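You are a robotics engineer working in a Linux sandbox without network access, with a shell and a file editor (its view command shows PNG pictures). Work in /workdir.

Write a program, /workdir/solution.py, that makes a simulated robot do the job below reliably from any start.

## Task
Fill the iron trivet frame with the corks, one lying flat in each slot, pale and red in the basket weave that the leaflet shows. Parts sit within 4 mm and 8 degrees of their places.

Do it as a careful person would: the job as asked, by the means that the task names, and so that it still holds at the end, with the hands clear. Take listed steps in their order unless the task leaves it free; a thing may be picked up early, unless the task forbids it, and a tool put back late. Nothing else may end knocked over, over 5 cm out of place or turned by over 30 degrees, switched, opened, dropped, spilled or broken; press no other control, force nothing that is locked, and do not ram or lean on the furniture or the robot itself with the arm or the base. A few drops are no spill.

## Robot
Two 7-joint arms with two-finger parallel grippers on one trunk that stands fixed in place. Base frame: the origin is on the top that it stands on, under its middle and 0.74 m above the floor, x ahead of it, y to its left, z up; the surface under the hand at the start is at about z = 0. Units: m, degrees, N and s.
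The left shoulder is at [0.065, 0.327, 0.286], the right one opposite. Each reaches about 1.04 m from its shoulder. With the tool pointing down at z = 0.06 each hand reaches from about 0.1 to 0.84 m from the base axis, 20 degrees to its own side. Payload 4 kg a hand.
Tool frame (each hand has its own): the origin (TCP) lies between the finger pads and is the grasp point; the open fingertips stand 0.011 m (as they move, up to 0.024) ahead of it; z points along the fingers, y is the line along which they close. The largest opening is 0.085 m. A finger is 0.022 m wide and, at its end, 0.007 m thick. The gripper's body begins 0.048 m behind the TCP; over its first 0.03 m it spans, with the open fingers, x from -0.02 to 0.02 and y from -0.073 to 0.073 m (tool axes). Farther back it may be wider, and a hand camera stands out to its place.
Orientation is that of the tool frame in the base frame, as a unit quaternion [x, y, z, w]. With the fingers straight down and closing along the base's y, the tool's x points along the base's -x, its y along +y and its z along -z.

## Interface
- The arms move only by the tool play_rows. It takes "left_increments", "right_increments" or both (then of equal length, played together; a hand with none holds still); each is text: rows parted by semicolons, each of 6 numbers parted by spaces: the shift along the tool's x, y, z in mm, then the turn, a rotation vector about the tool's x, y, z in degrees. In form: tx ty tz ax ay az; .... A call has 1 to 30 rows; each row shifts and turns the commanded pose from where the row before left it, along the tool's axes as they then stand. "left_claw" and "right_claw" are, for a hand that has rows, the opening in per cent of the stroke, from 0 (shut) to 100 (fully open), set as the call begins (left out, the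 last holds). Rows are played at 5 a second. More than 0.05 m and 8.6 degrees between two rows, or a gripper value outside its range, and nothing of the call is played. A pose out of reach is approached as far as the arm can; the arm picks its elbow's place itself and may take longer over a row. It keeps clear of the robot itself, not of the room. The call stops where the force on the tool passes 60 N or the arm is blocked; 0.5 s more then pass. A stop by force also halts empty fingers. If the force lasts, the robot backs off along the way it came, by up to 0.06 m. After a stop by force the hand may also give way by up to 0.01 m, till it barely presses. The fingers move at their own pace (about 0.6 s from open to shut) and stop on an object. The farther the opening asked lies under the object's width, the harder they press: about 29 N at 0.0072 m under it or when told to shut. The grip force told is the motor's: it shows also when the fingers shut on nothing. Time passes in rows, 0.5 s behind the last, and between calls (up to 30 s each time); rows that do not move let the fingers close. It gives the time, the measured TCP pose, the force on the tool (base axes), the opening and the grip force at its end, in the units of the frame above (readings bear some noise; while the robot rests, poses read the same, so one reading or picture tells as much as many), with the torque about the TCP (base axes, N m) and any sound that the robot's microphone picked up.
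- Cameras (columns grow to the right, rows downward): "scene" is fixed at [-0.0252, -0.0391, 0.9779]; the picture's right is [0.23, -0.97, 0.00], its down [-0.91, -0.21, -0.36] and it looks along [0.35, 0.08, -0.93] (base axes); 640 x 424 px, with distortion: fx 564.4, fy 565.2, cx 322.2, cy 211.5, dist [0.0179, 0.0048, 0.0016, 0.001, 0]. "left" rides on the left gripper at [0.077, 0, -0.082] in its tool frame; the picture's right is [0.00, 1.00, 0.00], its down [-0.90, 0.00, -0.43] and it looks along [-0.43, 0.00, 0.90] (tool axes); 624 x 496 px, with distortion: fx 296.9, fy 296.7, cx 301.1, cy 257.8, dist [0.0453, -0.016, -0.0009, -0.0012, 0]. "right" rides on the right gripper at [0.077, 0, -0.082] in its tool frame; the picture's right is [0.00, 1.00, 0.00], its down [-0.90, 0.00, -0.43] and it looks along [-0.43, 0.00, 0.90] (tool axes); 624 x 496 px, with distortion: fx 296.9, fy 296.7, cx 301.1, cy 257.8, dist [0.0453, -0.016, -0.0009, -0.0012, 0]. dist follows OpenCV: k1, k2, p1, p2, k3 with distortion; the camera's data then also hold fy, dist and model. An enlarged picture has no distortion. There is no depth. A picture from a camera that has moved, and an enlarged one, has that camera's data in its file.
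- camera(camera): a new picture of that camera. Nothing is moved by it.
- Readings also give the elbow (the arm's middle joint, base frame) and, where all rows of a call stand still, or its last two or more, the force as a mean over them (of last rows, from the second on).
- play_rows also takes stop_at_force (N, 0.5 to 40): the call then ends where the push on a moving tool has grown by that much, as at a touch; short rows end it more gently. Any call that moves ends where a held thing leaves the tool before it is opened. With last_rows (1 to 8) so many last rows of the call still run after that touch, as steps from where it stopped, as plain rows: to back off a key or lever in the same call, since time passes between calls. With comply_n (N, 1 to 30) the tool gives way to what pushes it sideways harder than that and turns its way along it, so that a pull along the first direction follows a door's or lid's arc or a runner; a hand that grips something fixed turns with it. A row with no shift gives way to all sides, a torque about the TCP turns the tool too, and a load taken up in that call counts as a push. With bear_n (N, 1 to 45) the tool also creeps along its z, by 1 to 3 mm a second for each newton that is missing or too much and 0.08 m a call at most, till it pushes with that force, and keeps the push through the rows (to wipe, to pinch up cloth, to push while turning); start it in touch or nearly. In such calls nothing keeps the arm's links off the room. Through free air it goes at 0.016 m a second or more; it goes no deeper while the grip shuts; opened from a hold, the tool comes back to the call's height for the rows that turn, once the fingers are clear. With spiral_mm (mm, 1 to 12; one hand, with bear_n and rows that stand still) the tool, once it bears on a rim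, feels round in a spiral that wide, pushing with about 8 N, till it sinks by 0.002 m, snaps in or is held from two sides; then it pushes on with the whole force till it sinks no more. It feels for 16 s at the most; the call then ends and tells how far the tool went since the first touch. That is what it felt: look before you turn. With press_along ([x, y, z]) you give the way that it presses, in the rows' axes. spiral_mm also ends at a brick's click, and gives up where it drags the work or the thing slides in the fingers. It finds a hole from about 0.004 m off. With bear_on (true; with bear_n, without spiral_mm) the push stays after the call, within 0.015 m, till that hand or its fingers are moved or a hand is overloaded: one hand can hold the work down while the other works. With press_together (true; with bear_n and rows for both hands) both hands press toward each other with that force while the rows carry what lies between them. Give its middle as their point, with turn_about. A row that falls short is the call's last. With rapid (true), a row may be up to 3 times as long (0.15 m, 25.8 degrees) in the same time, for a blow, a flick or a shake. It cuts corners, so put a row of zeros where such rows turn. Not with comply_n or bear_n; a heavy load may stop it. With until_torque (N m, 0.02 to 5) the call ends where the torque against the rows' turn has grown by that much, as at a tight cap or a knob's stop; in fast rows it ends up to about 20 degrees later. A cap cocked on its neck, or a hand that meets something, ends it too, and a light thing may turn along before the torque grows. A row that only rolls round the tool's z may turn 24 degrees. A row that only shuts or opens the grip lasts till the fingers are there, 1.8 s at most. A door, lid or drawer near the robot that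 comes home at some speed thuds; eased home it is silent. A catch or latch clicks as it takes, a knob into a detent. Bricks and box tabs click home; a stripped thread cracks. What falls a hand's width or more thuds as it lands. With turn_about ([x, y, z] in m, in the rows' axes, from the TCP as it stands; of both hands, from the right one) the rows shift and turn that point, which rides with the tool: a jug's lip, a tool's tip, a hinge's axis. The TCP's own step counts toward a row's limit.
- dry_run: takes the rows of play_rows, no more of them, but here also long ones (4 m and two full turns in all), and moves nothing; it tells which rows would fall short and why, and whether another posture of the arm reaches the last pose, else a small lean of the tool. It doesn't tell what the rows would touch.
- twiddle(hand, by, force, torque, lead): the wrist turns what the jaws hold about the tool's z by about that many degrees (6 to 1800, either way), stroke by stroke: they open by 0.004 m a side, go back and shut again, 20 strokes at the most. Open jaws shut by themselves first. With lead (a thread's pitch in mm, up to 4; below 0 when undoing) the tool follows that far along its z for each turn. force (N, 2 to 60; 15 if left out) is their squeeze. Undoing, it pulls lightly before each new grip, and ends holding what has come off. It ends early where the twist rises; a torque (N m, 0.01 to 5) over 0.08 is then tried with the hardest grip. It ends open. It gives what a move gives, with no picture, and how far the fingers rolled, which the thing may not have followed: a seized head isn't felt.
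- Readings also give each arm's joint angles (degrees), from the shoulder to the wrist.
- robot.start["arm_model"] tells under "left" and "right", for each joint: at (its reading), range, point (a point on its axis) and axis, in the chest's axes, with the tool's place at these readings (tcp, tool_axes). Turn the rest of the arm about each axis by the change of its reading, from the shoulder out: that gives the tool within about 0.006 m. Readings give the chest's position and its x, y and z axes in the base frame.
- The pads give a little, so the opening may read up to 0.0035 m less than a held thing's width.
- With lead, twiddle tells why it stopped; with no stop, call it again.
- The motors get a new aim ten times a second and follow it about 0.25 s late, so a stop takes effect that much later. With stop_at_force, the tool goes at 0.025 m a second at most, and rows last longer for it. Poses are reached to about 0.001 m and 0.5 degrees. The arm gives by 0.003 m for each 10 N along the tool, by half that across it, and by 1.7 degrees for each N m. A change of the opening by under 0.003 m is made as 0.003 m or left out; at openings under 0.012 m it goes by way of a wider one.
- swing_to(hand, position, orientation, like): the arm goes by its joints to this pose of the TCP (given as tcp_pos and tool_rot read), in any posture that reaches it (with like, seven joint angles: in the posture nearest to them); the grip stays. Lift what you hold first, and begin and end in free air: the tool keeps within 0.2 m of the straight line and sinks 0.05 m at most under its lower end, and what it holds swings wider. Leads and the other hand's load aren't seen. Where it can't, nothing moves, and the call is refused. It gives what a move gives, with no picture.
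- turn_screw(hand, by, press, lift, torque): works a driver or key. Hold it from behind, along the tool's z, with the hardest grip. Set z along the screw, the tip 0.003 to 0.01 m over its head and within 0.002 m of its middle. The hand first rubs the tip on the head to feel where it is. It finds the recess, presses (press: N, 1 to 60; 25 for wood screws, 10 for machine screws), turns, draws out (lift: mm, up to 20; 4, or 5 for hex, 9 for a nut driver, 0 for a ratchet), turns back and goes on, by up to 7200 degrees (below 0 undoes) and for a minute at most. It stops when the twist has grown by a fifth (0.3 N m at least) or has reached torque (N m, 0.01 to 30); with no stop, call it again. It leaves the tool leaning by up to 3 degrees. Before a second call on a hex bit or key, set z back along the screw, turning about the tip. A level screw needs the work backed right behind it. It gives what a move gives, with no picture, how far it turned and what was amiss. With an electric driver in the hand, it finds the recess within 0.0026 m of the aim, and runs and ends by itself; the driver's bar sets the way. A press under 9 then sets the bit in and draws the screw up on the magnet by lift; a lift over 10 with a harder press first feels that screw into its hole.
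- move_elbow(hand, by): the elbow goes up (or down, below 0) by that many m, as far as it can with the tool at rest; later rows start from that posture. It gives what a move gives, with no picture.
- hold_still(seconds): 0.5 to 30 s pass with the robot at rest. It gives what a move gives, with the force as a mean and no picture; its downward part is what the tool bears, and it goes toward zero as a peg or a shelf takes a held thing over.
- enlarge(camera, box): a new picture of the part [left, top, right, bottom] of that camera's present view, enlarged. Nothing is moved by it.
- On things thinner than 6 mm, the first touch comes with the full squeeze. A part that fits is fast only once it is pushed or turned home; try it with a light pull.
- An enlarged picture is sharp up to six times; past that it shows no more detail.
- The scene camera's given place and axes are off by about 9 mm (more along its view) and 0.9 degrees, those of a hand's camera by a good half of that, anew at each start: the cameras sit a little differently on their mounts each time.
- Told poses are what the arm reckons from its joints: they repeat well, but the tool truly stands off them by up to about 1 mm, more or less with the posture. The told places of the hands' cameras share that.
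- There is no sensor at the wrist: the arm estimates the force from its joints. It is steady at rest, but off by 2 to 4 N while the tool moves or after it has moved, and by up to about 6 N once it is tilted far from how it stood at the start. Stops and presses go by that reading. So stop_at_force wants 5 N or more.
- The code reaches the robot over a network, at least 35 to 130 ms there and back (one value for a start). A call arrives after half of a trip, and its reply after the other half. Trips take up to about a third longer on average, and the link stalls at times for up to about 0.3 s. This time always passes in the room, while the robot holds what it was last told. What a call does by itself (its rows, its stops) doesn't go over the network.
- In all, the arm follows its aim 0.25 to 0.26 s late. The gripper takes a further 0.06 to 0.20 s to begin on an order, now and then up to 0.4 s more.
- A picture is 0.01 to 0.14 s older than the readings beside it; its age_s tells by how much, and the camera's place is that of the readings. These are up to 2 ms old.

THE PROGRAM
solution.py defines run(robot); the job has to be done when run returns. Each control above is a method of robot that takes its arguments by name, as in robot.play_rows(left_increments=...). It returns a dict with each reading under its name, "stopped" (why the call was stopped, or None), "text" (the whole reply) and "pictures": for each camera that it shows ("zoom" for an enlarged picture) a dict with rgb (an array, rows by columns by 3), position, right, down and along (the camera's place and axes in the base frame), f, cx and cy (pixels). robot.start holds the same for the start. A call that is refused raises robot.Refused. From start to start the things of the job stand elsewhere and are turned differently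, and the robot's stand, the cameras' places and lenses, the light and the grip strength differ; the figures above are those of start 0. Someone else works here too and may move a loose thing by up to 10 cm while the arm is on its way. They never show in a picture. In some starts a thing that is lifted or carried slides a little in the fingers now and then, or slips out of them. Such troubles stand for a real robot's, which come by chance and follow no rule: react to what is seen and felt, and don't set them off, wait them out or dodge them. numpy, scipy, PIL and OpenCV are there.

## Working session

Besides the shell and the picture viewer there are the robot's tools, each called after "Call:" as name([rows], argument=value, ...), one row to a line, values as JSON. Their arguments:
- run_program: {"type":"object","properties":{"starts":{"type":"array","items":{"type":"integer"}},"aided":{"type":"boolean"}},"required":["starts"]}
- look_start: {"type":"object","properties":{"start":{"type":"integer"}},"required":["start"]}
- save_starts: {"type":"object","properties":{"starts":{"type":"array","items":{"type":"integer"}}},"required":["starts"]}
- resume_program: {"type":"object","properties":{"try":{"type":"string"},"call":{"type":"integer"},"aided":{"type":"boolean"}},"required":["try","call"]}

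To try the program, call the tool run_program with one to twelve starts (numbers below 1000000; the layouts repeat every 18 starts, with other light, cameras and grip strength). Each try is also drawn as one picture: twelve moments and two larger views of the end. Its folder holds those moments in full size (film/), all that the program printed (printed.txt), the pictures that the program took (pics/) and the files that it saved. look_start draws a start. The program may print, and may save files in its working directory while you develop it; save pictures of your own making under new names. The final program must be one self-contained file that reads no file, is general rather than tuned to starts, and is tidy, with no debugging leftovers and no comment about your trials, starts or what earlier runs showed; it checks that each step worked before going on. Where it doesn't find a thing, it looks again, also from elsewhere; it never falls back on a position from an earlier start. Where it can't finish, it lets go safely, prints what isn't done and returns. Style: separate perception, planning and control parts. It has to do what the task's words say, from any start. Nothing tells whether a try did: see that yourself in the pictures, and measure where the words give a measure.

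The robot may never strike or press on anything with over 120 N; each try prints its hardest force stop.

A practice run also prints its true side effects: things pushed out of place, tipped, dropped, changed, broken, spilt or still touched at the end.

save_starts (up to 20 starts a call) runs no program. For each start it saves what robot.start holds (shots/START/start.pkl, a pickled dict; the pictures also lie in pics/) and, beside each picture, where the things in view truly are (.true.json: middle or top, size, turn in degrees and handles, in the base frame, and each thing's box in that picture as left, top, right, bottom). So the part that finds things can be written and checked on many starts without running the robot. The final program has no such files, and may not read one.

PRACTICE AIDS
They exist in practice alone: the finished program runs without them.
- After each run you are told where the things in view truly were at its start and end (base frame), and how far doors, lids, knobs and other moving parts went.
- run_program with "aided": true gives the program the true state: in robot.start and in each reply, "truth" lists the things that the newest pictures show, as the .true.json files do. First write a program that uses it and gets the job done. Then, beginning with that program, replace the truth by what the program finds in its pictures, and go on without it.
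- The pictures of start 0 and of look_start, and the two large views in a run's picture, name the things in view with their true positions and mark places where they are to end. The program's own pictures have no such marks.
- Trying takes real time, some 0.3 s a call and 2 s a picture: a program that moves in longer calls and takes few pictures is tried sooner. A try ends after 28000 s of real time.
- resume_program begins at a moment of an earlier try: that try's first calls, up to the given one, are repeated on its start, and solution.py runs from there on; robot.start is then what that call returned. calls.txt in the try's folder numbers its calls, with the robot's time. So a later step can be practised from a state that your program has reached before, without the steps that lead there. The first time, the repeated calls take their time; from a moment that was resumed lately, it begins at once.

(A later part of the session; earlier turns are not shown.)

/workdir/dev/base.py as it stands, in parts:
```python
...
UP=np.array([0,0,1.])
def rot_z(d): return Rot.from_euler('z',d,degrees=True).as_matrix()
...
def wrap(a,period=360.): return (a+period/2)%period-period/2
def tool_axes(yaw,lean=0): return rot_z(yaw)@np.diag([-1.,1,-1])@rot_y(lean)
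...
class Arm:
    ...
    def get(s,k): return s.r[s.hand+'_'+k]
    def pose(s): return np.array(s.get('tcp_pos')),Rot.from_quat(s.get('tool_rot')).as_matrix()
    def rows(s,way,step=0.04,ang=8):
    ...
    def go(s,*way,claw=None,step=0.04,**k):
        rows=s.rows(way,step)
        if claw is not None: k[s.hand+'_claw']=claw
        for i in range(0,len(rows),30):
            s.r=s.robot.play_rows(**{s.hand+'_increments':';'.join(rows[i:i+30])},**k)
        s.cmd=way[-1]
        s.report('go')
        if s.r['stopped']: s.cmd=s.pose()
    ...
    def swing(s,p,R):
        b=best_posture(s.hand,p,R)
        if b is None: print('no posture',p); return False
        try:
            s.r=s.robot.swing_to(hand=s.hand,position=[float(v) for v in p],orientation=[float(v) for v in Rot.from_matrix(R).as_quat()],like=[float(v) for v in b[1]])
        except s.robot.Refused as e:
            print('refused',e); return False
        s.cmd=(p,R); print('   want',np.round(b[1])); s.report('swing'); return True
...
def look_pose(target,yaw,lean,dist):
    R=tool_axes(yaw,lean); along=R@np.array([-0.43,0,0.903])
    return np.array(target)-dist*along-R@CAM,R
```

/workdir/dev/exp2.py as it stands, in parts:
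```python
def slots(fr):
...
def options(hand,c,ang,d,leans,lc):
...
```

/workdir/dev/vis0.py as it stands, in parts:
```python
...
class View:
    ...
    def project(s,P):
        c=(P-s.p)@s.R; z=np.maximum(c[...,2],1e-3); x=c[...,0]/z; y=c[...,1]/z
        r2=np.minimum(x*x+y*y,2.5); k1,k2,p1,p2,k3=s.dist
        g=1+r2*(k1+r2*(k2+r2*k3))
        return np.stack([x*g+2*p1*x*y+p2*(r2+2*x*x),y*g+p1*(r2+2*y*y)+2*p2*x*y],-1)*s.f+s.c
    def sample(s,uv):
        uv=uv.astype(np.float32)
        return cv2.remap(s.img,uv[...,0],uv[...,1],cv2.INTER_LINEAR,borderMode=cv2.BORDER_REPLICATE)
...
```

View /workdir/my/t.png

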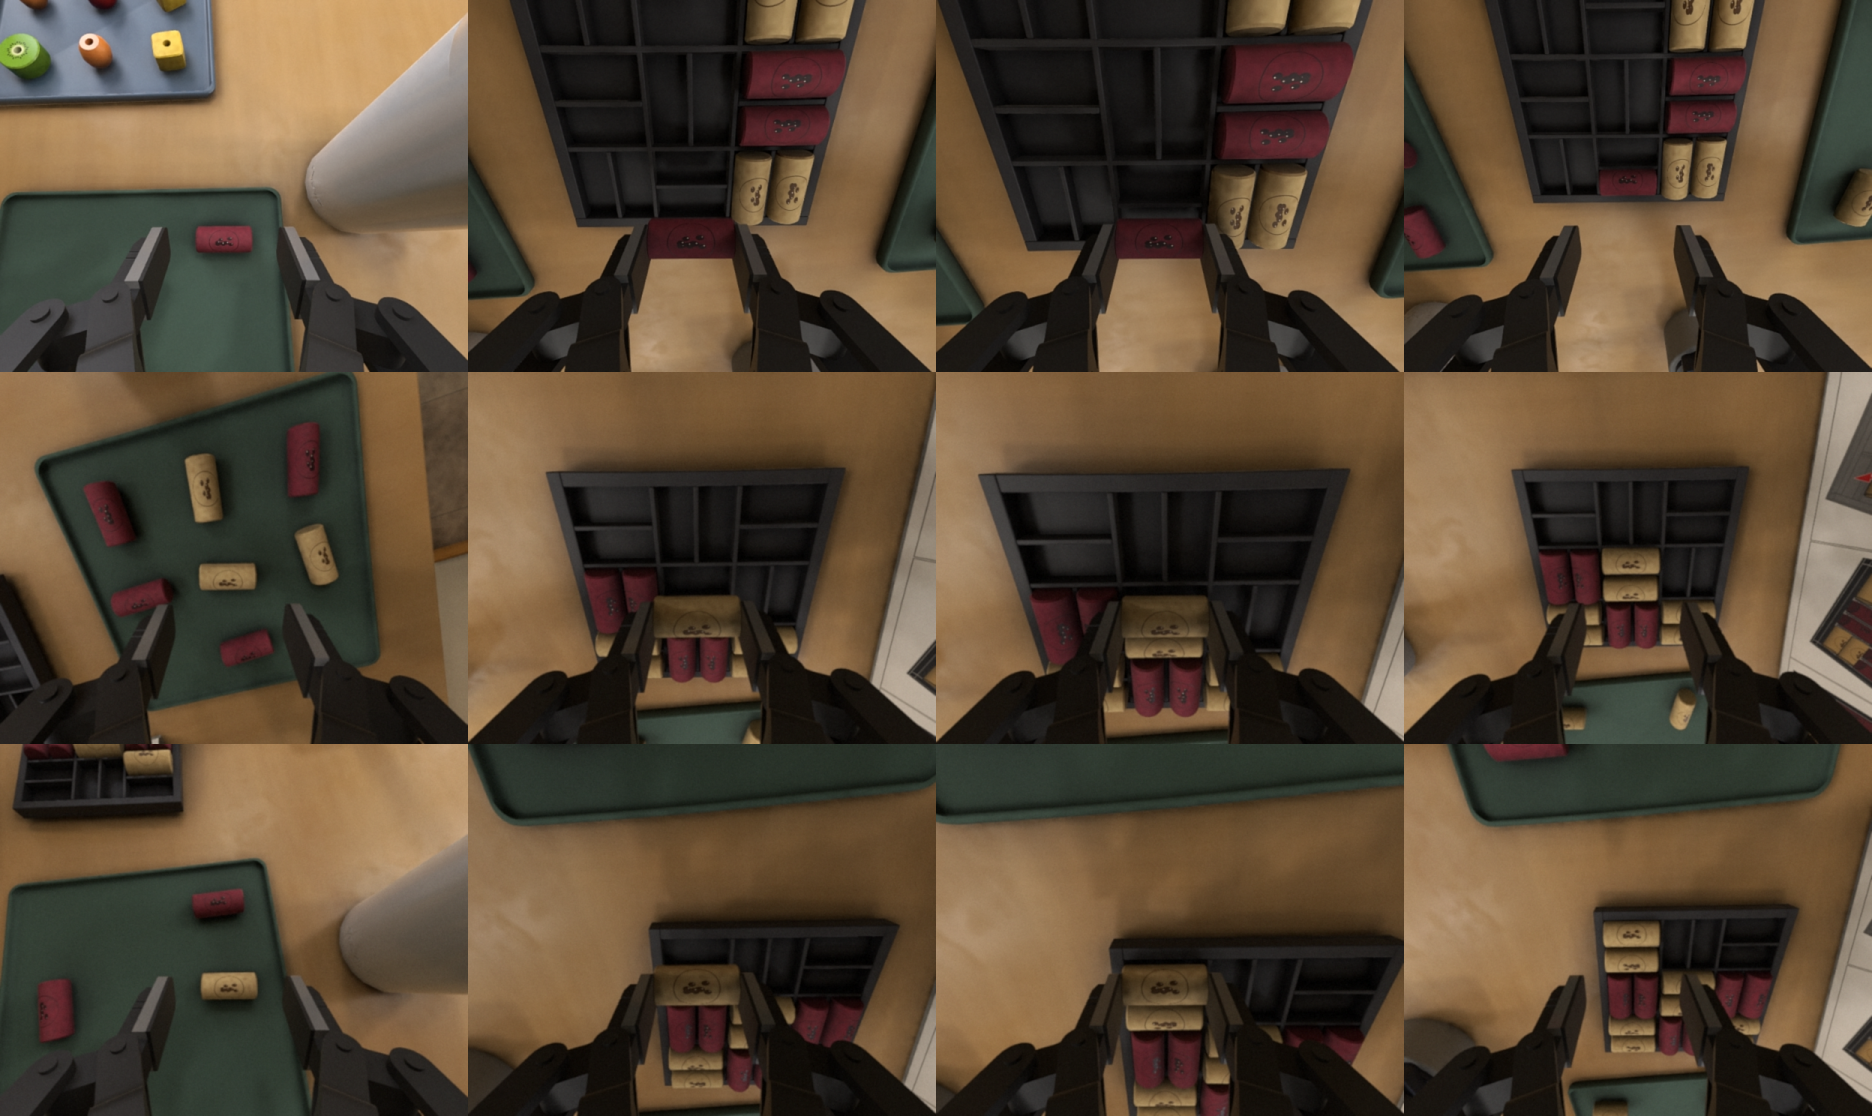

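View /workdir/my/t2.png

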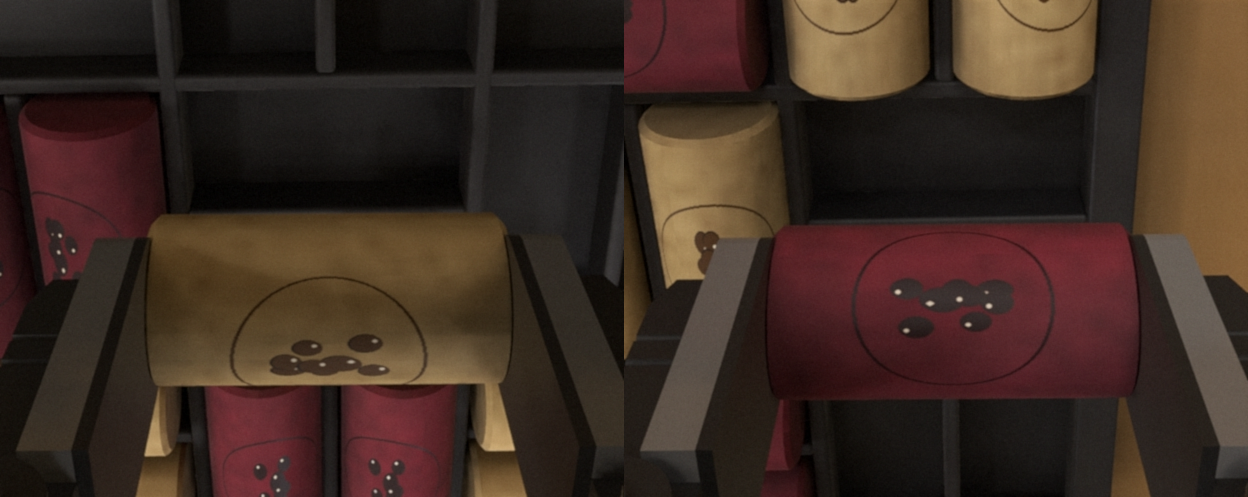

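```bash
cd /workdir; df -h . | tail -1; cat > dev/exp3.py <<'EOF'
import builtins
LOG=open('log.txt','w')
def print(*a,**k): builtins.print(*a,file=LOG,flush=True)
def run(robot):
    A={h:Arm(robot,h) for h in ('left','right')}; pics=[]
    def shot(tag,a,**k):
        p=a.shot(**k); p['tag']=tag; p.pop('rgb'); pics.append(p); pickle.dump(pics,open('meta.pkl','wb')); watch(p['truth'],tag); return p['truth']
    state={'T':robot.start['truth'],'own':None}
    def watch(T,tag):
        if len(T)!=len(state['T']): print('LEN',len(T),tag); return
        for i,(a,b) in enumerate(zip(state['T'],T)):
            if i!=state['own'] and (np.linalg.norm(np.array(a['centre'])-b['centre'])>0.0025 or abs(wrap(a['yaw']-b['yaw']))>3): print('MOVED',tag,i,a,b)
        state['T']=T
    def frame():
        fr=state['T'][0]; return (*fr['centre'][:2],fr['yaw'])
    def park(h):
        sg=1 if h=='left' else -1
        A[h].swing(np.array([0.36,0.50*sg,0.28]),tool_axes(110*sg,0))
    far=frame()[1]>0.3
    park('right'); park('left')
    for h in (('left',) if far else ('left','right')):
        a=A[h]; sg=1 if h=='left' else -1
        a.swing(*look_pose([0.33,0.5 if sg>0 else -0.1,0],90*sg,20,0.48)); shot('survey',a)
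        c=np.array([*frame()[:2],0.01]); s2=-sg if far else sg
        for yaw,lean,dist,off in ((0,15,0.25,0.03),(45*s2,20,0.34,0.02),(90*s2,0,0.22,0.03)):
            if a.swing(*look_pose(c-rot_z(yaw)@np.array([-off,0,0]),yaw,lean,dist)): shot('cal',a)
        if h=='left' and not far: park(h)
    cur='left' if far else 'right'; used=set()
    for k in range(18):
        col,sc,sa=slots(frame())[k]; fr=frame()
        cand=[]
        for i,t in enumerate(state['T']):
            if 'cork' not in t['name'] or i in used or ('pale' in t['name'])!=(col=='pale') or abs(t['tilt']-90)>5: continue
            c=np.array(t['centre']); h='left' if far or c[1]>fr[1] else 'right'
            for o in options(h,c,t['yaw']+90,0,(-20,-10,0,10,20,30,38,45),0.03)[:1]:
                cand.append((o[0]+(5 if h!=cur else 0),i,h,o))
        if not cand: print('no cork',k); continue
        _,i,h,(_,yaw,lean,q)=min(cand,key=lambda o:o[0]); used.add(i); a=A[h]; c=np.array(state['T'][i]['centre'])
        if h!=cur: park(cur); cur=h
        d=0.0
        print('=== slot',k,col,sc.round(4),sa,'cork',i,c,'yaw',yaw,'lean',lean,'d',d)
        R=tool_axes(yaw,lean); p=c-(0.022-d)*R[:,2]; state['own']=None
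        if not a.swing(p+0.07*UP,R): continue
        a.go((p+0.07*UP,R),claw=69); T=shot(f'{k} hover',a)
        if np.linalg.norm(T[i]['centre']-c)>0.003: used.discard(i); continue
        state['own']=i
        def inhand(T,tag):
            P,Rr=a.pose(); print('INHAND',k,tag,np.round(Rr.T@(T[i]['centre']-P)*1e3,1),T[i]['tilt'],a.get('width'),a.r['stopped'],T[i]['centre'])
        a.go((p+0.012*UP,R),(p,R),step=0.015)
        a.go((p,R),claw=44)
        a.go((p+0.04*UP,R),step=0.02); inhand(shot(f'{k} lifted',a),'lift')
        done=False; col,sc,sa=slots(frame())[k]
        for _,y2,l2,q2 in options(h,sc,sa,d,(-10,0,10,20,30),0.1):
            R2=tool_axes(y2,l2); p2=sc-(0.022-d)*R2[:,2]
            for turn in sorted((wrap(y2-yaw),wrap(y2-yaw)-360*np.sign(wrap(y2-yaw))),key=abs):
                way=[]
                for t in (0.25,0.5,0.75,1):
                    Rt=tool_axes(yaw+turn*t,lean+(l2-lean)*t); ct=c+(sc-c)*t; ct[2]=0.056
                    way.append((ct-(0.022-d)*Rt[:,2],Rt))
                rr=robot.dry_run(**{h+'_increments':';'.join(a.rows(way+[(p2,R2)],0.08,30))})
                print('  dry',y2,l2,turn,rr['text'][:150])
                if 'every row' in rr['text']: done=True; break
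            if done: break
        if not done:
            print('no way'); a.go((p,R)); a.go((p,R),claw=69); a.go((p+0.07*UP,R)); continue
        a.go(*way,step=0.03); inhand(shot(f'{k} over',a),'over')
        if a.get('width')<0.042:
            print('LOST',a.r['text']); robot.hold_still(seconds=2); inhand(shot(f'{k} lost',a),'lost'); a.go((a.cmd[0]+0.06*UP,a.cmd[1]),claw=100); shot(f'{k} lost2',a); used.discard(i); continue
        col,sc,sa=slots(frame())[k]; R2=tool_axes(y2+wrap(sa-90-y2,180),l2); p2=sc-(0.022-d)*R2[:,2]
        z=0.0305+d-0.022
        a.go((p2+0.034*UP,R2),(p2+(z+0.008)*UP,R2),(p2+z*UP,R2),step=0.01); inhand(shot(f'{k} low',a),'low')
        a.go((p2+z*UP,R2),claw=61)
        a.go((p2+0.07*UP,R2)); T=shot(f'{k} after',a)
        print('RESULT',k,np.round((np.array(T[i]['centre'])-sc)*1e3,1),wrap(T[i]['yaw']+90-sa,180),T[i]['tilt'])
    park(cur)
EOF
(cat dev/base.py; sed '/^def run/,$d' dev/exp2.py; cat dev/exp3.py) > solution.py
```

```text
/dev/vda        252G  1.6G   80G   2% /
```

Call:
run_program(starts=[1,3,12,13,14], aided=true)

```text
start 1: the program ran to its end; ended at 395 s after 252 calls; force stops 0; side effects: none; picture: runs/006_start1/film.png
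truly, at the start (base frame, m): iron trivet frame middle [0.409, 0.01, 0.01], turned 171.0 degrees; pale cork middle [0.198, 0.277, 0.016], turned 87.0 degrees; pale cork middle [0.423, -0.306, 0.016], turned -21.0 degrees; wine-dyed cork middle [0.204, 0.201, 0.016], turned 94.0 degrees; wine-dyed cork middle [0.347, 0.211, 0.016], turned 109.0 degrees; pale cork middle [0.265, 0.357, 0.016], turned 103.0 degrees; pale cork middle [0.38, -0.211, 0.016], turned 86.0 degrees; wine-dyed cork middle [0.193, 0.352, 0.016], turned 85.0 degrees; wine-dyed cork middle [0.276, 0.206, 0.016], turned 7.0 degrees; pale cork middle [0.27, 0.282, 0.016], turned -10.0 degrees; pale cork middle [0.33, -0.354, 0.016], turned -19.0 degrees; wine-dyed cork middle [0.262, -0.331, 0.016], turned 70.0 degrees; wine-dyed cork middle [0.398, -0.378, 0.016], turned 75.0 degrees; pale cork middle [0.355, -0.283, 0.016], turned -19.0 degrees; pale cork middle [0.337, 0.362, 0.016], turned -4.0 degrees; wine-dyed cork middle [0.287, -0.259, 0.016], turned -34.0 degrees
truly, at the end (base frame, m): iron trivet frame middle [0.409, 0.01, 0.01], turned 171.0 degrees; pale cork middle [0.451, -0.062, 0.02], turned -99.0 degrees; pale cork middle [0.467, 0.041, 0.02], turned -99.0 degrees; wine-dyed cork middle [0.346, 0.02, 0.02], turned -9.0 degrees; wine-dyed cork middle [0.447, 0.005, 0.02], turned -9.0 degrees; pale cork middle [0.455, -0.036, 0.02], turned -99.0 degrees; pale cork middle [0.47, 0.066, 0.02], turned -99.0 degrees; wine-dyed cork middle [0.414, -0.043, 0.02], turned 171.0 degrees; wine-dyed cork middle [0.372, 0.016, 0.02], turned -9.0 degrees; pale cork middle [0.407, -0.002, 0.02], turned -99.0 degrees; pale cork middle [0.368, 0.082, 0.02], turned -99.0 degrees; wine-dyed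 cork middle [0.473, 0.0, 0.02], turned 172.0 degrees; wine-dyed cork middle [0.43, 0.058, 0.02], turned -8.0 degrees; pale cork middle [0.364, 0.057, 0.02], turned -99.0 degrees; pale cork middle [0.41, 0.024, 0.02], turned 81.0 degrees; wine-dyed cork middle [0.404, 0.063, 0.02], turned -10.0 degrees

start 3: the program ran to its end; ended at 332 s after 238 calls; force stops 0; side effects: none; picture: runs/006_start3/film.png
truly, at the start (base frame, m): iron trivet frame middle [0.325, 0.501, 0.01], turned -90.0 degrees; pale cork middle [0.191, 0.807, 0.016], turned 64.0 degrees; pale cork middle [0.334, 0.266, 0.016], turned 4.0 degrees; wine-dyed cork middle [0.166, 0.735, 0.016], turned 71.0 degrees; wine-dyed cork middle [0.303, 0.688, 0.016], turned 86.0 degrees; pale cork middle [0.284, 0.856, 0.016], turned 80.0 degrees; pale cork middle [0.254, 0.335, 0.016], turned 111.0 degrees; wine-dyed cork middle [0.216, 0.879, 0.016], turned 62.0 degrees; wine-dyed cork middle [0.234, 0.712, 0.016], turned -16.0 degrees; pale cork middle [0.259, 0.784, 0.016], turned -33.0 degrees; pale cork middle [0.27, 0.183, 0.016], turned 6.0 degrees; wine-dyed cork middle [0.198, 0.176, 0.016], turned 95.0 degrees; wine-dyed cork middle [0.342, 0.191, 0.016], turned 100.0 degrees; pale cork middle [0.262, 0.259, 0.016], turned 6.0 degrees; pale cork middle [0.352, 0.832, 0.016], turned -27.0 degrees; wine-dyed cork middle [0.191, 0.251, 0.016], turned -9.0 degrees
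truly, at the end (base frame, m): iron trivet frame middle [0.325, 0.501, 0.01], turned -90.0 degrees; pale cork middle [0.285, 0.449, 0.02], turned 180.0 degrees; pale cork middle [0.312, 0.501, 0.02], turned 0.0 degrees; wine-dyed cork middle [0.273, 0.514, 0.02], turned 90.0 degrees; wine-dyed cork middle [0.273, 0.488, 0.02], turned 91.0 degrees; pale cork middle [0.26, 0.553, 0.02], turned -180.0 degrees; pale cork middle [0.39, 0.553, 0.02], turned 180.0 degrees; wine-dyed cork middle [0.325, 0.462, 0.02], turned 90.0 degrees; wine-dyed cork middle [0.325, 0.566, 0.02], turned -90.0 degrees; pale cork middle [0.286, 0.553, 0.02], turned 0.0 degrees; pale cork middle [0.338, 0.501, 0.02], turned 0.0 degrees; wine-dyed cork middle [0.324, 0.436, 0.02], turned -90.0 degrees; wine-dyed cork middle [0.325, 0.539, 0.02], turned -89.0 degrees; pale cork middle [0.363, 0.553, 0.02], turned 180.0 degrees; pale cork middle [0.259, 0.45, 0.02], turned 0.0 degrees; wine-dyed cork middle [0.377, 0.513, 0.02], turned -90.0 degrees

start 12: the program ran to its end; ended at 417 s after 256 calls; force stops 0; side effects: none; picture: runs/006_start12/film.png
truly, at the start (base frame, m): iron trivet frame middle [0.232, 0.002, 0.01], turned 89.0 degrees; pale cork middle [0.268, 0.265, 0.016], turned 97.0 degrees; pale cork middle [0.381, -0.256, 0.016], turned -11.0 degrees; wine-dyed cork middle [0.286, 0.191, 0.016], turned 104.0 degrees; wine-dyed cork middle [0.426, 0.225, 0.016], turned 118.0 degrees; pale cork middle [0.32, 0.356, 0.016], turned 112.0 degrees; pale cork middle [0.323, -0.169, 0.016], turned 95.0 degrees; wine-dyed cork middle [0.25, 0.339, 0.016], turned 95.0 degrees; wine-dyed cork middle [0.356, 0.208, 0.016], turned 17.0 degrees; pale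 cork middle [0.338, 0.282, 0.016], turned 0.0 degrees; pale cork middle [0.298, -0.319, 0.016], turned -9.0 degrees; wine-dyed cork middle [0.227, -0.308, 0.016], turned 80.0 degrees; wine-dyed cork middle [0.369, -0.331, 0.016], turned 84.0 degrees; pale cork middle [0.31, -0.244, 0.016], turned -9.0 degrees; pale cork middle [0.39, 0.373, 0.016], turned 6.0 degrees; wine-dyed cork middle [0.239, -0.233, 0.016], turned -24.0 degrees
truly, at the end (base frame, m): iron trivet frame middle [0.232, 0.002, 0.01], turned 89.0 degrees; pale cork middle [0.167, -0.049, 0.02], turned -1.0 degrees; pale cork middle [0.27, -0.051, 0.02], turned -2.0 degrees; wine-dyed cork middle [0.233, 0.066, 0.02], turned 89.0 degrees; wine-dyed cork middle [0.232, -0.038, 0.02], turned -91.0 degrees; pale cork middle [0.193, -0.049, 0.02], turned 179.0 degrees; pale cork middle [0.295, -0.051, 0.02], turned 179.0 degrees; wine-dyed cork middle [0.181, -0.009, 0.02], turned 89.0 degrees; wine-dyed cork middle [0.234, 0.041, 0.02], turned 89.0 degrees; pale cork middle [0.245, 0.002, 0.02], turned -1.0 degrees; pale cork middle [0.273, 0.053, 0.02], turned -1.0 degrees; wine-dyed cork middle [0.23, -0.063, 0.02], turned -91.0 degrees; wine-dyed cork middle [0.283, -0.012, 0.02], turned 88.0 degrees; pale cork middle [0.298, 0.053, 0.02], turned -1.0 degrees; pale cork middle [0.219, 0.002, 0.02], turned -1.0 degrees; wine-dyed cork middle [0.285, 0.013, 0.02], turned 89.0 degrees

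start 13: the program ran to its end; ended at 380 s after 248 calls; force stops 0; side effects: none; picture: runs/006_start13/film.png
truly, at the start (base frame, m): iron trivet frame middle [0.431, 0.016, 0.01], turned -102.0 degrees; pale cork middle [0.283, 0.27, 0.016], turned 78.0 degrees; pale cork middle [0.374, -0.232, 0.016], turned 7.0 degrees; wine-dyed cork middle [0.276, 0.195, 0.016], turned 85.0 degrees; wine-dyed cork middle [0.419, 0.182, 0.016], turned 100.0 degrees; pale cork middle [0.361, 0.34, 0.016], turned 94.0 degrees; pale cork middle [0.291, -0.168, 0.016], turned 114.0 degrees; wine-dyed cork middle [0.289, 0.346, 0.016], turned 76.0 degrees; wine-dyed cork middle [0.348, 0.188, 0.016], turned -2.0 degrees; pale cork middle [0.354, 0.264, 0.016], turned -19.0 degrees; pale cork middle [0.315, -0.318, 0.016], turned 10.0 degrees; wine-dyed cork middle [0.244, -0.33, 0.016], turned 98.0 degrees; wine-dyed cork middle [0.386, -0.307, 0.016], turned 103.0 degrees; pale cork middle [0.303, -0.243, 0.016], turned 10.0 degrees; pale cork middle [0.433, 0.333, 0.016], turned -13.0 degrees; wine-dyed cork middle [0.232, -0.255, 0.016], turned -6.0 degrees
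truly, at the end (base frame, m): iron trivet frame middle [0.431, 0.016, 0.01], turned -102.0 degrees; pale cork middle [0.504, 0.054, 0.02], turned 168.0 degrees; pale cork middle [0.378, 0.081, 0.02], turned -12.0 degrees; wine-dyed cork middle [0.418, -0.047, 0.02], turned -101.0 degrees; wine-dyed cork middle [0.438, 0.054, 0.02], turned -102.0 degrees; pale cork middle [0.419, 0.018, 0.02], turned 168.0 degrees; pale cork middle [0.404, 0.075, 0.02], turned 168.0 degrees; wine-dyed cork middle [0.483, 0.018, 0.02], turned -102.0 degrees; wine-dyed cork middle [0.424, -0.021, 0.02], turned 78.0 degrees; pale cork middle [0.444, 0.013, 0.02], turned -12.0 degrees; pale cork middle [0.358, -0.021, 0.02], turned -12.0 degrees; wine-dyed cork middle [0.445, 0.08, 0.02], turned 78.0 degrees; wine-dyed cork middle [0.383, 0.039, 0.02], turned -102.0 degrees; pale cork middle [0.383, -0.027, 0.02], turned -11.0 degrees; pale cork middle [0.48, 0.059, 0.02], turned -12.0 degrees; wine-dyed cork middle [0.378, 0.014, 0.02], turned 78.0 degrees

start 14: the program ran to its end; ended at 428 s after 265 calls; force stops 0; side effects: none; picture: runs/006_start14/film.png
truly, at the start (base frame, m): iron trivet frame middle [0.218, 0.053, 0.01], turned 161.0 degrees; pale cork middle [0.187, 0.312, 0.016], turned 88.0 degrees; pale cork middle [0.351, -0.205, 0.016], turned 6.0 degrees; wine-dyed cork middle [0.193, 0.236, 0.016], turned 95.0 degrees; wine-dyed cork middle [0.336, 0.247, 0.016], turned 109.0 degrees; pale cork middle [0.253, 0.393, 0.016], turned 103.0 degrees; pale cork middle [0.27, -0.139, 0.016], turned 112.0 degrees; wine-dyed cork middle [0.181, 0.387, 0.016], turned 86.0 degrees; wine-dyed cork middle [0.265, 0.241, 0.016], turned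 8.0 degrees; pale cork middle [0.259, 0.317, 0.016], turned -9.0 degrees; pale cork middle [0.29, -0.29, 0.016], turned 8.0 degrees; wine-dyed cork middle [0.218, -0.299, 0.016], turned 96.0 degrees; wine-dyed cork middle [0.361, -0.28, 0.016], turned 101.0 degrees; pale cork middle [0.28, -0.214, 0.016], turned 8.0 degrees; pale cork middle [0.325, 0.399, 0.016], turned -3.0 degrees; wine-dyed cork middle [0.209, -0.224, 0.016], turned -7.0 degrees
truly, at the end (base frame, m): iron trivet frame middle [0.218, 0.053, 0.01], turned 161.0 degrees; pale cork middle [0.246, -0.025, 0.02], turned 72.0 degrees; pale cork middle [0.28, 0.073, 0.02], turned -109.0 degrees; wine-dyed cork middle [0.157, 0.074, 0.02], turned 161.0 degrees; wine-dyed cork middle [0.254, 0.04, 0.02], turned -20.0 degrees; pale cork middle [0.255, -0.001, 0.02], turned 71.0 degrees; pale cork middle [0.288, 0.097, 0.02], turned -109.0 degrees; wine-dyed cork middle [0.212, -0.001, 0.02], turned 161.0 degrees; wine-dyed cork middle [0.182, 0.065, 0.02], turned -19.0 degrees; pale cork middle [0.214, 0.04, 0.02], turned -109.0 degrees; pale cork middle [0.191, 0.131, 0.02], turned -109.0 degrees; wine-dyed cork middle [0.279, 0.033, 0.02], turned -19.0 degrees; wine-dyed cork middle [0.247, 0.097, 0.02], turned 160.0 degrees; pale cork middle [0.182, 0.106, 0.02], turned -109.0 degrees; pale cork middle [0.222, 0.065, 0.02], turned 71.0 degrees; wine-dyed cork middle [0.223, 0.107, 0.02], turned 160.0 degrees
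```

```bash
cd /workdir; for d in $(ls -d runs/* | tail -5); do echo $d; grep 'MOVED\|LEN\|LOST\|no way\|refused\|no post' $d/log.txt | cut -c1-330; grep INHAND $d/log.txt | awk '{gsub(/[\[\]]/," "); if ($4>1.5||$4<-1.5||$6>23.5||$6<20.5||$7!=90) print}' | cut -c1-150; grep RESULT $d/log.txt | grep -v ' -2. *\] .* 90$'; done
```

```text
runs/006_start1
INHAND 1 lift  -0.5  0.2 21.3  89 0.0459 None  0.423, -0.306, 0.057 
INHAND 1 over   0.1  0.  22.1  89 0.0459 None  0.467, 0.041, 0.056 
INHAND 1 low   0.5  0.3 21.2  89 0.0459 None  0.467, 0.041, 0.031 
INHAND 3 over  -0.7 -0.3 24.1  90 0.0459 None  0.405, 0.063, 0.054 
INHAND 3 low  -1.1  0.3 24.6  90 0.0459 None  0.405, 0.063, 0.028 
INHAND 7 low   1.8  1.1 21.   90 0.0459 None  0.446, 0.005, 0.031 
INHAND 8 over  -2.3 -0.2 20.9  90 0.0459 None  0.411, 0.025, 0.057 
INHAND 8 low  -2.1 -0.  21.5  90 0.0459 None  0.411, 0.025, 0.031 
INHAND 9 low  -1.6  0.5 21.3  90 0.0459 None  0.407, -0.001, 0.031 
INHAND 12 over  -2.7 -0.7 21.2  90 0.0459 None  0.455, -0.034, 0.057 
INHAND 12 low  -2.5 -0.4 21.4  90 0.0459 None  0.455, -0.034, 0.031 
INHAND 13 over  -1.7 -0.3 21.7  90 0.0459 None  0.451, -0.061, 0.056 
runs/006_start12
INHAND 0 over   0.3 -0.5 25.2  90 0.0459 None  0.296, -0.051, 0.053 
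INHAND 0 low   0.6 -0.1 24.9  90 0.0459 None  0.296, -0.051, 0.027 
INHAND 3 over  -1.2  0.1 23.7  90 0.0459 None  0.285, 0.013, 0.054 
INHAND 3 low  -1.6  0.3 23.9  90 0.0459 None  0.285, 0.012, 0.028 
INHAND 5 lift  -0.6 -0.1 21.2  89 0.0459 None  0.299, -0.32, 0.057 
INHAND 5 over   0.   0.4 21.2  89 0.0459 None  0.271, 0.054, 0.056 
INHAND 5 low   0.2 -0.3 21.4  89 0.0459 None  0.271, 0.053, 0.031 
INHAND 7 low  -2.  -0.2 22.5  90 0.0459 None  0.232, -0.035, 0.03 
runs/006_start13
INHAND 0 lift  -0.2 -0.  21.8  89 0.046 None  0.374, -0.232, 0.056 
INHAND 0 over   0.1  0.4 21.5  89 0.046 None  0.378, 0.081, 0.056 
INHAND 0 low  -0.4  0.5 21.1  89 0.046 None  0.379, 0.081, 0.031 
INHAND 2 lift   0.4 -0.6 23.6  90 0.046 None  0.386, -0.307, 0.055 
INHAND 7 lift   0.3  0.2 22.2  91 0.046 None  0.419, 0.182, 0.056 
INHAND 7 over   0.6 -1.  22.2  91 0.046 None  0.438, 0.055, 0.056 
INHAND 7 low   0.6 -0.9 22.2  91 0.046 None  0.438, 0.055, 0.03 
INHAND 8 lift   0.1 -0.8 21.5  91 0.046 None  0.36, 0.34, 0.057 
INHAND 8 over   1.4 -0.  22.3  91 0.046 None  0.417, 0.019, 0.056 
INHAND 8 low   1.2 -0.1 21.7  91 0.046 None  0.417, 0.019, 0.03 
INHAND 12 lift  -0.5 -1.  21.9  89 0.046 None  0.432, 0.332, 0.056 
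INHAND 12 over  -0.8 -0.4 21.4  89 0.046 None  0.48, 0.058, 0.056 
INHAND 12 low  -0.2 -0.  20.8  89 0.046 None  0.48, 0.059, 0.031 
INHAND 13 low   0.4  0.3 22.2  91 0.046 None  0.505, 0.054, 0.03 
INHAND 14 over  -0.  -0.6 21.8  91 0.046 None  0.484, 0.018, 0.056 
INHAND 14 low   0.4 -0.7 21.9  91 0.046 None  0.484, 0.019, 0.03 
runs/006_start14
INHAND 6 low   1.6 -0.4 21.6  90 0.0461 None  0.281, 0.032, 0.031 
INHAND 7 over   0.5 -0.2 25.6  90 0.0461 None  0.254, 0.04, 0.052 
INHAND 7 low   0.9 -0.5 25.1  90 0.0461 None  0.254, 0.04, 0.027 
INHAND 8 over   1.7  0.2 21.1  90 0.0461 None  0.222, 0.063, 0.057 
INHAND 10 over  -0.  -0.3 21.7  91 0.0461 None  0.181, 0.065, 0.056 
INHAND 10 low   0.3 -0.4 22.2  91 0.0461 None  0.18, 0.065, 0.03 
INHAND 12 over  -2.2  0.3 27.9  90 0.0461 None  0.254, -0.004, 0.05 
INHAND 12 low  -2.5 -0.1 28.2  90 0.0461 None  0.254, -0.003, 0.024 
runs/006_start3
INHAND 0 lift  -1.2 -0.1 22.8  89 0.046 None  0.284, 0.855, 0.056 
INHAND 0 over  -0.9 -0.6 21.9  89 0.046 None  0.26, 0.552, 0.056 
INHAND 0 low  -0.1 -0.1 22.2  89 0.046 None  0.26, 0.553, 0.03 
INHAND 12 lift   0.  -0.1 21.4  91 0.046 None  0.262, 0.259, 0.056 
INHAND 12 over  -0.4 -0.3 21.1  91 0.046 None  0.364, 0.553, 0.056 
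INHAND 12 low  -0.2 -0.5 21.7  91 0.046 None  0.364, 0.552, 0.03 
```

Call:
save_starts(starts=[100,101,102,103,104,105,106,107,108,109,110,111,112,113,114,115,116,117,118,119])

```text
shots/100: start.pkl, pics/000_scene.true.json, pics/000_right.true.json, pics/000_left.true.json
shots/101: start.pkl, pics/000_scene.true.json, pics/000_right.true.json, pics/000_left.true.json
shots/102: start.pkl, pics/000_scene.true.json, pics/000_right.true.json, pics/000_left.true.json
shots/103: start.pkl, pics/000_scene.true.json, pics/000_right.true.json, pics/000_left.true.json
shots/104: start.pkl, pics/000_scene.true.json, pics/000_right.true.json, pics/000_left.true.json
shots/105: start.pkl, pics/000_scene.true.json, pics/000_right.true.json, pics/000_left.true.json
shots/106: start.pkl, pics/000_scene.true.json, pics/000_right.true.json, pics/000_left.true.json
shots/107: start.pkl, pics/000_scene.true.json, pics/000_right.true.json, pics/000_left.true.json
shots/108: start.pkl, pics/000_scene.true.json, pics/000_right.true.json, pics/000_left.true.json
shots/109: start.pkl, pics/000_scene.true.json, pics/000_right.true.json, pics/000_left.true.json
shots/110: start.pkl, pics/000_scene.true.json, pics/000_right.true.json, pics/000_left.true.json
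shots/111: start.pkl, pics/000_scene.true.json, pics/000_right.true.json, pics/000_left.true.json
shots/112: start.pkl, pics/000_scene.true.json, pics/000_right.true.json, pics/000_left.true.json
shots/113: start.pkl, pics/000_scene.true.json, pics/000_right.true.json, pics/000_left.true.json
shots/114: start.pkl, pics/000_scene.true.json, pics/000_right.true.json, pics/000_left.true.json
shots/115: start.pkl, pics/000_scene.true.json, pics/000_right.true.json, pics/000_left.true.json
shots/116: start.pkl, pics/000_scene.true.json, pics/000_right.true.json, pics/000_left.true.json
shots/117: start.pkl, pics/000_scene.true.json, pics/000_right.true.json, pics/000_left.true.json
shots/118: start.pkl, pics/000_scene.true.json, pics/000_right.true.json, pics/000_left.true.json
shots/119: start.pkl, pics/000_scene.true.json, pics/000_right.true.json, pics/000_left.true.json
```

```bash
cd /workdir/dev; cat > t3.py <<'EOF'
from vis0 import *
import json,glob,os
np.set_printoptions(precision=2,suppress=True,linewidth=200)
def feat(c):
    l=np.log(np.asarray(c,float)+4); return np.array([l[0]-l[1],l[1]-l[2],np.exp(l[1])])
for d in sorted(glob.glob('../shots/*'),key=lambda s:int(os.path.basename(s))):
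    s=pickle.load(open(d+'/start.pkl','rb')); v=View(s['pictures']['right']); T=json.load(open(d+'/pics/000_scene.true.json'))['things']
    img=cv2.GaussianBlur(v.img,(0,0),1.2); l=np.log(img+4); a=l[...,0]-l[...,1]; b=l[...,1]-l[...,2]
    out={k:[] for k in ('pale','wine','iron')}
    for t in T:
        uv=v.project(np.array(t['centre']))
        if 10<uv[0]<614 and 10<uv[1]<310:
            r=4 if 'cork' in t['name'] else 9
            out[t['name'][:4]].append(np.median(img[int(uv[1])-r:int(uv[1])+r+1,int(uv[0])-r:int(uv[0])+r+1].reshape(-1,3),0))
    tab=(a>0.15)&(a<0.7)&(b>0.3); tab[300:]=0; tr=(a<-0.15); tr[300:]=0
    print(os.path.basename(d).ljust(3),*[k+str(feat(np.median(x,0))) for k,x in out.items() if x],'table',feat(np.median(img[tab],0)),'tray',feat(np.median(img[tr],0)))
EOF
python3 t3.py
```

```text
0   pale[  0.11   0.31 138.99] wine[ 0.63 -0.1  49.85] iron[ 0.02  0.02 31.17] table [  0.25   0.44 106.68] tray [-0.2   0.15 67.01]
1   pale[  0.23   0.43 155.  ] wine[ 0.82 -0.05 48.51] iron[ 0.11  0.07 35.8 ] table [  0.32   0.49 119.27] tray [ -0.2    0.98 116.11]
2   pale[  0.17   0.36 168.71] wine[ 0.7  -0.13 57.08] iron[ 0.03 -0.   42.98] table [  0.27   0.42 124.66] tray [-0.19  0.12 73.55]
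3   pale[  0.19   0.41 107.22] wine[ 0.82 -0.09 36.3 ] table [ 0.26  0.48 91.42] tray [-0.2   0.19 53.02]
4   pale[  0.08   0.34 172.76] wine[ 0.68 -0.14 44.3 ] iron[-0.08 -0.01 33.09] table [  0.18   0.44 108.27] tray [-0.28  0.13 70.79]
5   pale[  0.2    0.4  105.57] wine[ 0.65 -0.04 35.19] iron[ 0.04  0.02 29.02] table [ 0.27  0.46 94.16] tray [-0.18  0.17 61.12]
6   pale[  0.28   0.49 105.2 ] wine[ 0.89 -0.   27.02] iron[ 0.15  0.13 25.86] table [ 0.38  0.56 71.54] tray [nan nan nan]
7   pale[  0.26   0.44 114.94] wine[ 0.9  -0.04 31.05] iron[ 0.15  0.12 21.05] table [ 0.35  0.53 91.93] tray [-0.21  1.05 36.04]
8   pale[  0.2    0.39 119.27] wine[ 0.87 -0.1  30.57] iron[ 0.05  0.02 28.13] table [ 0.27  0.44 91.53] tray [-0.18  0.15 55.74]
9   pale[ 0.19  0.34 88.02] wine[ 0.51 -0.15 39.31] table [ 0.24  0.37 79.97] tray [-0.22  0.07 53.07]
10  pale[  0.18   0.42 128.28] wine[ 0.79 -0.09 43.14] table [ 0.27  0.49 98.16] tray [-0.19  0.17 60.66]
11  pale[  0.22   0.4  152.49] wine[ 0.85 -0.09 36.29] iron[ 0.09  0.05 32.69] table [ 0.33  0.49 99.46] tray [-0.15  0.17 76.56]
12  pale[  0.21   0.45 110.99] wine[ 0.8  -0.01 28.83] table [ 0.31  0.53 79.42] tray [-0.16  0.22 49.47]
13  pale[  0.18   0.36 181.6 ] wine[ 0.71 -0.12 57.8 ] iron[ 0.05  0.01 38.47] table [  0.27   0.44 122.5 ] tray [-0.18  0.14 78.74]
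14  pale[  0.18   0.3  157.24] wine[ 0.78 -0.14 43.87] table [  0.28   0.42 101.95] tray [-0.18  0.11 72.07]
15  pale[  0.11   0.28 125.35] wine[ 0.67 -0.23 39.85] iron[-0.07 -0.11 41.25] table [  0.19   0.36 105.07] tray [-0.28  0.06 61.68]
16  pale[  0.18   0.37 155.21] wine[ 0.88 -0.07 32.01] iron[ 0.06  0.04 32.63] table [  0.29   0.47 110.15] tray [-0.17  0.17 72.13]
17  pale[  0.2    0.33 168.64] wine[ 0.78 -0.09 47.25] iron[ 0.08  0.02 37.3 ] table [  0.29   0.45 119.98] tray [-0.16  0.14 88.3 ]
100 pale[  0.18   0.39 118.4 ] wine[ 0.8  -0.13 42.05] table [ 0.26  0.43 97.41] tray [-0.2   0.17 56.94]
101 pale[  0.26   0.45 129.68] wine[ 0.8   0.01 35.74] iron[ 0.14  0.1  29.26] table [ 0.36  0.51 95.8 ] tray [ -0.16   0.85 117.47]
102 pale[  0.27   0.48 101.33] wine[ 0.68  0.07 34.22] table [ 0.36  0.57 84.2 ] tray [nan nan nan]
103 pale[  0.26   0.46 141.53] wine[ 0.79 -0.03 45.06] iron[ 0.13  0.11 34.75] table [  0.35   0.52 114.65] tray [-0.15  0.23 65.45]
104 pale[  0.13   0.32 101.57] wine[ 0.56  0.12 49.89] iron[ 0.07  0.03 35.24] table [  0.3    0.46 103.26] tray [-0.16  0.16 64.63]
105 pale[  0.18   0.4  133.25] wine[ 0.11  0.11 29.73] iron[ 0.04  0.05 30.28] table [  0.27   0.47 105.77] tray [-0.2   0.16 68.95]
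106 pale[  0.11   0.31 117.89] wine[ 0.53 -0.17 36.29] iron[-0.08 -0.06 32.68] table [ 0.19  0.39 84.03] tray [-0.29  0.08 50.18]
107 pale[  0.15   0.32 130.07] wine[ 0.81 -0.17 30.74] iron[ 0.02 -0.05 26.97] table [ 0.26  0.42 85.8 ] tray [-0.2   0.1  53.66]
108 pale[  0.11   0.26 172.38] wine[ 0.69 -0.22 39.03] table [  0.21   0.37 114.93] tray [-0.25  0.05 73.26]
109 pale[  0.1    0.34 111.18] wine[ 0.77 -0.13 37.89] iron[-0.04  0.01 24.11] table [ 0.22  0.45 90.29] tray [-0.25  0.14 57.93]
110 pale[  0.2    0.43 111.12] wine[ 0.86 -0.05 31.29] iron[ 0.04  0.03 32.4 ] table [ 0.28  0.48 95.62] tray [-0.18  0.18 56.07]
111 pale[ 0.25  0.48 70.67] wine[ 0.76 -0.03 34.78] table [ 0.3   0.53 75.65] tray [-0.17  0.23 46.  ]
112 pale[  0.25   0.4  102.48] wine[ 0.96 -0.12 23.21] iron[ 0.1   0.05 22.63] table [ 0.32  0.45 93.6 ] tray [-0.16  0.16 49.97]
113 pale[  0.22   0.41 146.92] wine[ 0.8  -0.07 39.72] iron[ 0.09  0.04 38.26] table [  0.31   0.47 115.05] tray [-0.15  0.18 77.88]
114 pale[  0.22   0.37 115.06] wine[ 0.84 -0.09 30.09] iron[ 0.08  0.03 29.04] table [ 0.31  0.48 92.07] tray [-0.16  0.17 60.21]
115 pale[  0.2    0.46 155.1 ] wine[ 0.82 -0.03 41.23] iron[ 0.08  0.12 32.56] table [  0.3    0.54 108.02] tray [-0.16  0.23 69.89]
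116 pale[  0.2    0.35 150.15] wine[ 0.5  -0.04 56.17] iron[ 0.06  0.03 40.45] table [  0.31   0.46 103.04] tray [-0.16  0.15 73.47]
117 pale[  0.18   0.37 119.68] wine[ 0.71 -0.08 45.83] iron[ 0.02  0.02 35.29] table [  0.25   0.45 102.55] tray [-0.2   0.14 67.76]
118 pale[  0.29   0.46 116.27] wine[ 0.81 -0.02 52.22] table [  0.35   0.5  115.85] tray [ -0.18   1.26 153.94]
119 pale[  0.2    0.41 141.69] wine[ 0.91 -0.08 32.76] iron[ 0.07  0.06 32.88] table [ 0.31  0.48 99.32] tray [-0.16  0.18 65.91]
numpy/_core/fromnumeric.py:3860: RuntimeWarning: Mean of empty slice.
  return _methods._mean(a, axis=axis, dtype=dtype,
numpy/_core/_methods.py:136: RuntimeWarning: invalid value encountered in divide
  ret = um.true_divide(
```

```bash
cd /workdir/dev; cat > t4.py <<'EOF'
from vis0 import *
np.set_printoptions(precision=4,suppress=True,linewidth=200)
P=pickle.load(open('../runs/004_start8/pics.pkl','rb')); res=pickle.load(open('cal8.pkl','rb'))
s=pickle.load(open('../shots/8/start.pkl','rb'))
V=[View(p,res[p['hand']][:6]) for p in P if 'dist' in p]+[View(s['pictures'][h],res[h][:6]) for h in ('right','left')]
# camera against tool
for h in ('right','left'):
    M=np.array([np.r_[p['tool'][1].T@(p['position']-p['tool'][0]),p['tool'][1].T@p['along']] for p in P if p['hand']==h]); print(h,M.mean(0),M.std(0))
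def rays(v,uv):
    K=np.array([[v.f[0],0,v.c[0]],[0,v.f[1],v.c[1]],[0,0,1]]); n=cv2.undistortPoints(uv[:,None].astype(np.float64),K,v.dist)[:,0]
    d=np.c_[n,np.ones(len(n))]@v.R.T; return d/np.linalg.norm(d,axis=1)[:,None]
sift=cv2.SIFT_create(); F=[sift.detectAndCompute(cv2.cvtColor(v.rgb,cv2.COLOR_RGB2GRAY),None) for v in V]; pts=[]
for i in range(len(V)):
    for j in range(i):
        if np.linalg.norm(V[i].p-V[j].p)<0.06: continue
        m=[a for a,b in cv2.BFMatcher().knnMatch(F[i][1],F[j][1],k=2) if a.distance<0.7*b.distance]
        if not m: continue
        a=rays(V[i],np.array([F[i][0][k.queryIdx].pt for k in m])); b=rays(V[j],np.array([F[j][0][k.trainIdx].pt for k in m]))
        for u,w in zip(a,b):
            t=np.linalg.lstsq(np.c_[u,-w],V[j].p-V[i].p,rcond=None)[0]; p,q=V[i].p+t[0]*u,V[j].p+t[1]*w
            if np.linalg.norm(p-q)<0.001 and p[0]>0.42 and 0.01<p[2]<0.4 and t.min()>0.15: pts.append(p)
pts=np.array(pts); A=np.c_[np.ones(len(pts)),pts[:,1],pts[:,2]]
c=least_squares(lambda c:A@c-pts[:,0],[0.45,0,0.6],loss='cauchy',f_scale=0.002).x; print(len(pts),c,'lean from vertical',np.degrees(np.arctan(c[2])))
Y,Z=np.meshgrid(np.arange(0.35,-0.25,-0.001),np.arange(0.35,-0.02,-0.001)); G=np.stack([c[0]+c[1]*Y+c[2]*Z,Y,Z],-1)
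im=[v.sample(v.project(G)) for v in (V[-2],View(s['pictures']['scene']))]
X,Y=np.meshgrid(np.arange(0.50,0.13,-0.001),np.arange(0.15,-0.45,-0.001),indexing='ij')
im+=[v.sample(v.project(np.stack([X,Y,0*X+0.012],-1))) for v in (V[6],V[13])]
im=[i[:370,:600] for i in im]
cv2.imwrite('../my/t.png',np.vstack([np.hstack(im[:2]),np.hstack(im[2:])])[:,:,::-1].astype(np.uint8))
# tray rim height: profile across the near edge of right tray from several cameras
for z in (0.008,0.010,0.012,0.014,0.016):
    out=[]
    for v in V[:14]:
        y=np.arange(-0.11,-0.05,0.0002); G=np.stack(np.broadcast_arrays(np.linspace(0.29,0.30,8)[:,None],y[None],z),-1); uv=v.project(G)
        if uv.min()<0 or uv[...,0].max()>620 or uv[...,1].max()>310: continue
        g=v.sample(uv).mean(0); a=np.log(g[:,0]+4)-np.log(g[:,1]+4); out.append((round(v.p[1],2),round(1e3*y[np.argmax(a>0.05)],1)))
    print(z,[(float(a),float(b)) for a,b in out])
EOF
python3 t4.py
```

```text
right [ 0.0768  0.0002 -0.0822 -0.4302  0.0003  0.9028] [0.0004 0.0004 0.0002 0.0008 0.0012 0.0004]
left [ 0.077  -0.0002 -0.0818 -0.431  -0.      0.9024] [0.0002 0.0003 0.0002 0.0007 0.0003 0.0003]
677 [ 0.4495 -0.0257  0.5144] lean from vertical 27.223375247095003
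0.008 [(0.06, -88.2), (0.06, -87.8), (0.05, -89.0), (0.05, -88.8), (0.03, -89.0), (0.06, -89.4), (0.05, -90.0)]
0.01 [(0.06, -87.0), (0.06, -86.4), (0.05, -87.8), (0.05, -87.2), (0.03, -87.8), (0.06, -88.4), (0.05, -89.4)]
0.012 [(0.06, -85.8), (0.06, -84.8), (0.05, -86.8), (0.05, -85.8), (0.03, -86.8), (0.06, -87.4), (0.05, -88.6)]
0.014 [(0.06, -84.6), (0.06, -83.4), (0.05, -85.6), (0.05, -84.4), (0.03, -85.6), (0.06, -86.4), (0.05, -88.0)]
0.016 [(0.06, -83.6), (0.06, -81.8), (0.05, -84.4), (0.05, -83.0), (0.03, -84.6), (0.06, -85.2), (0.05, -87.2)]
```

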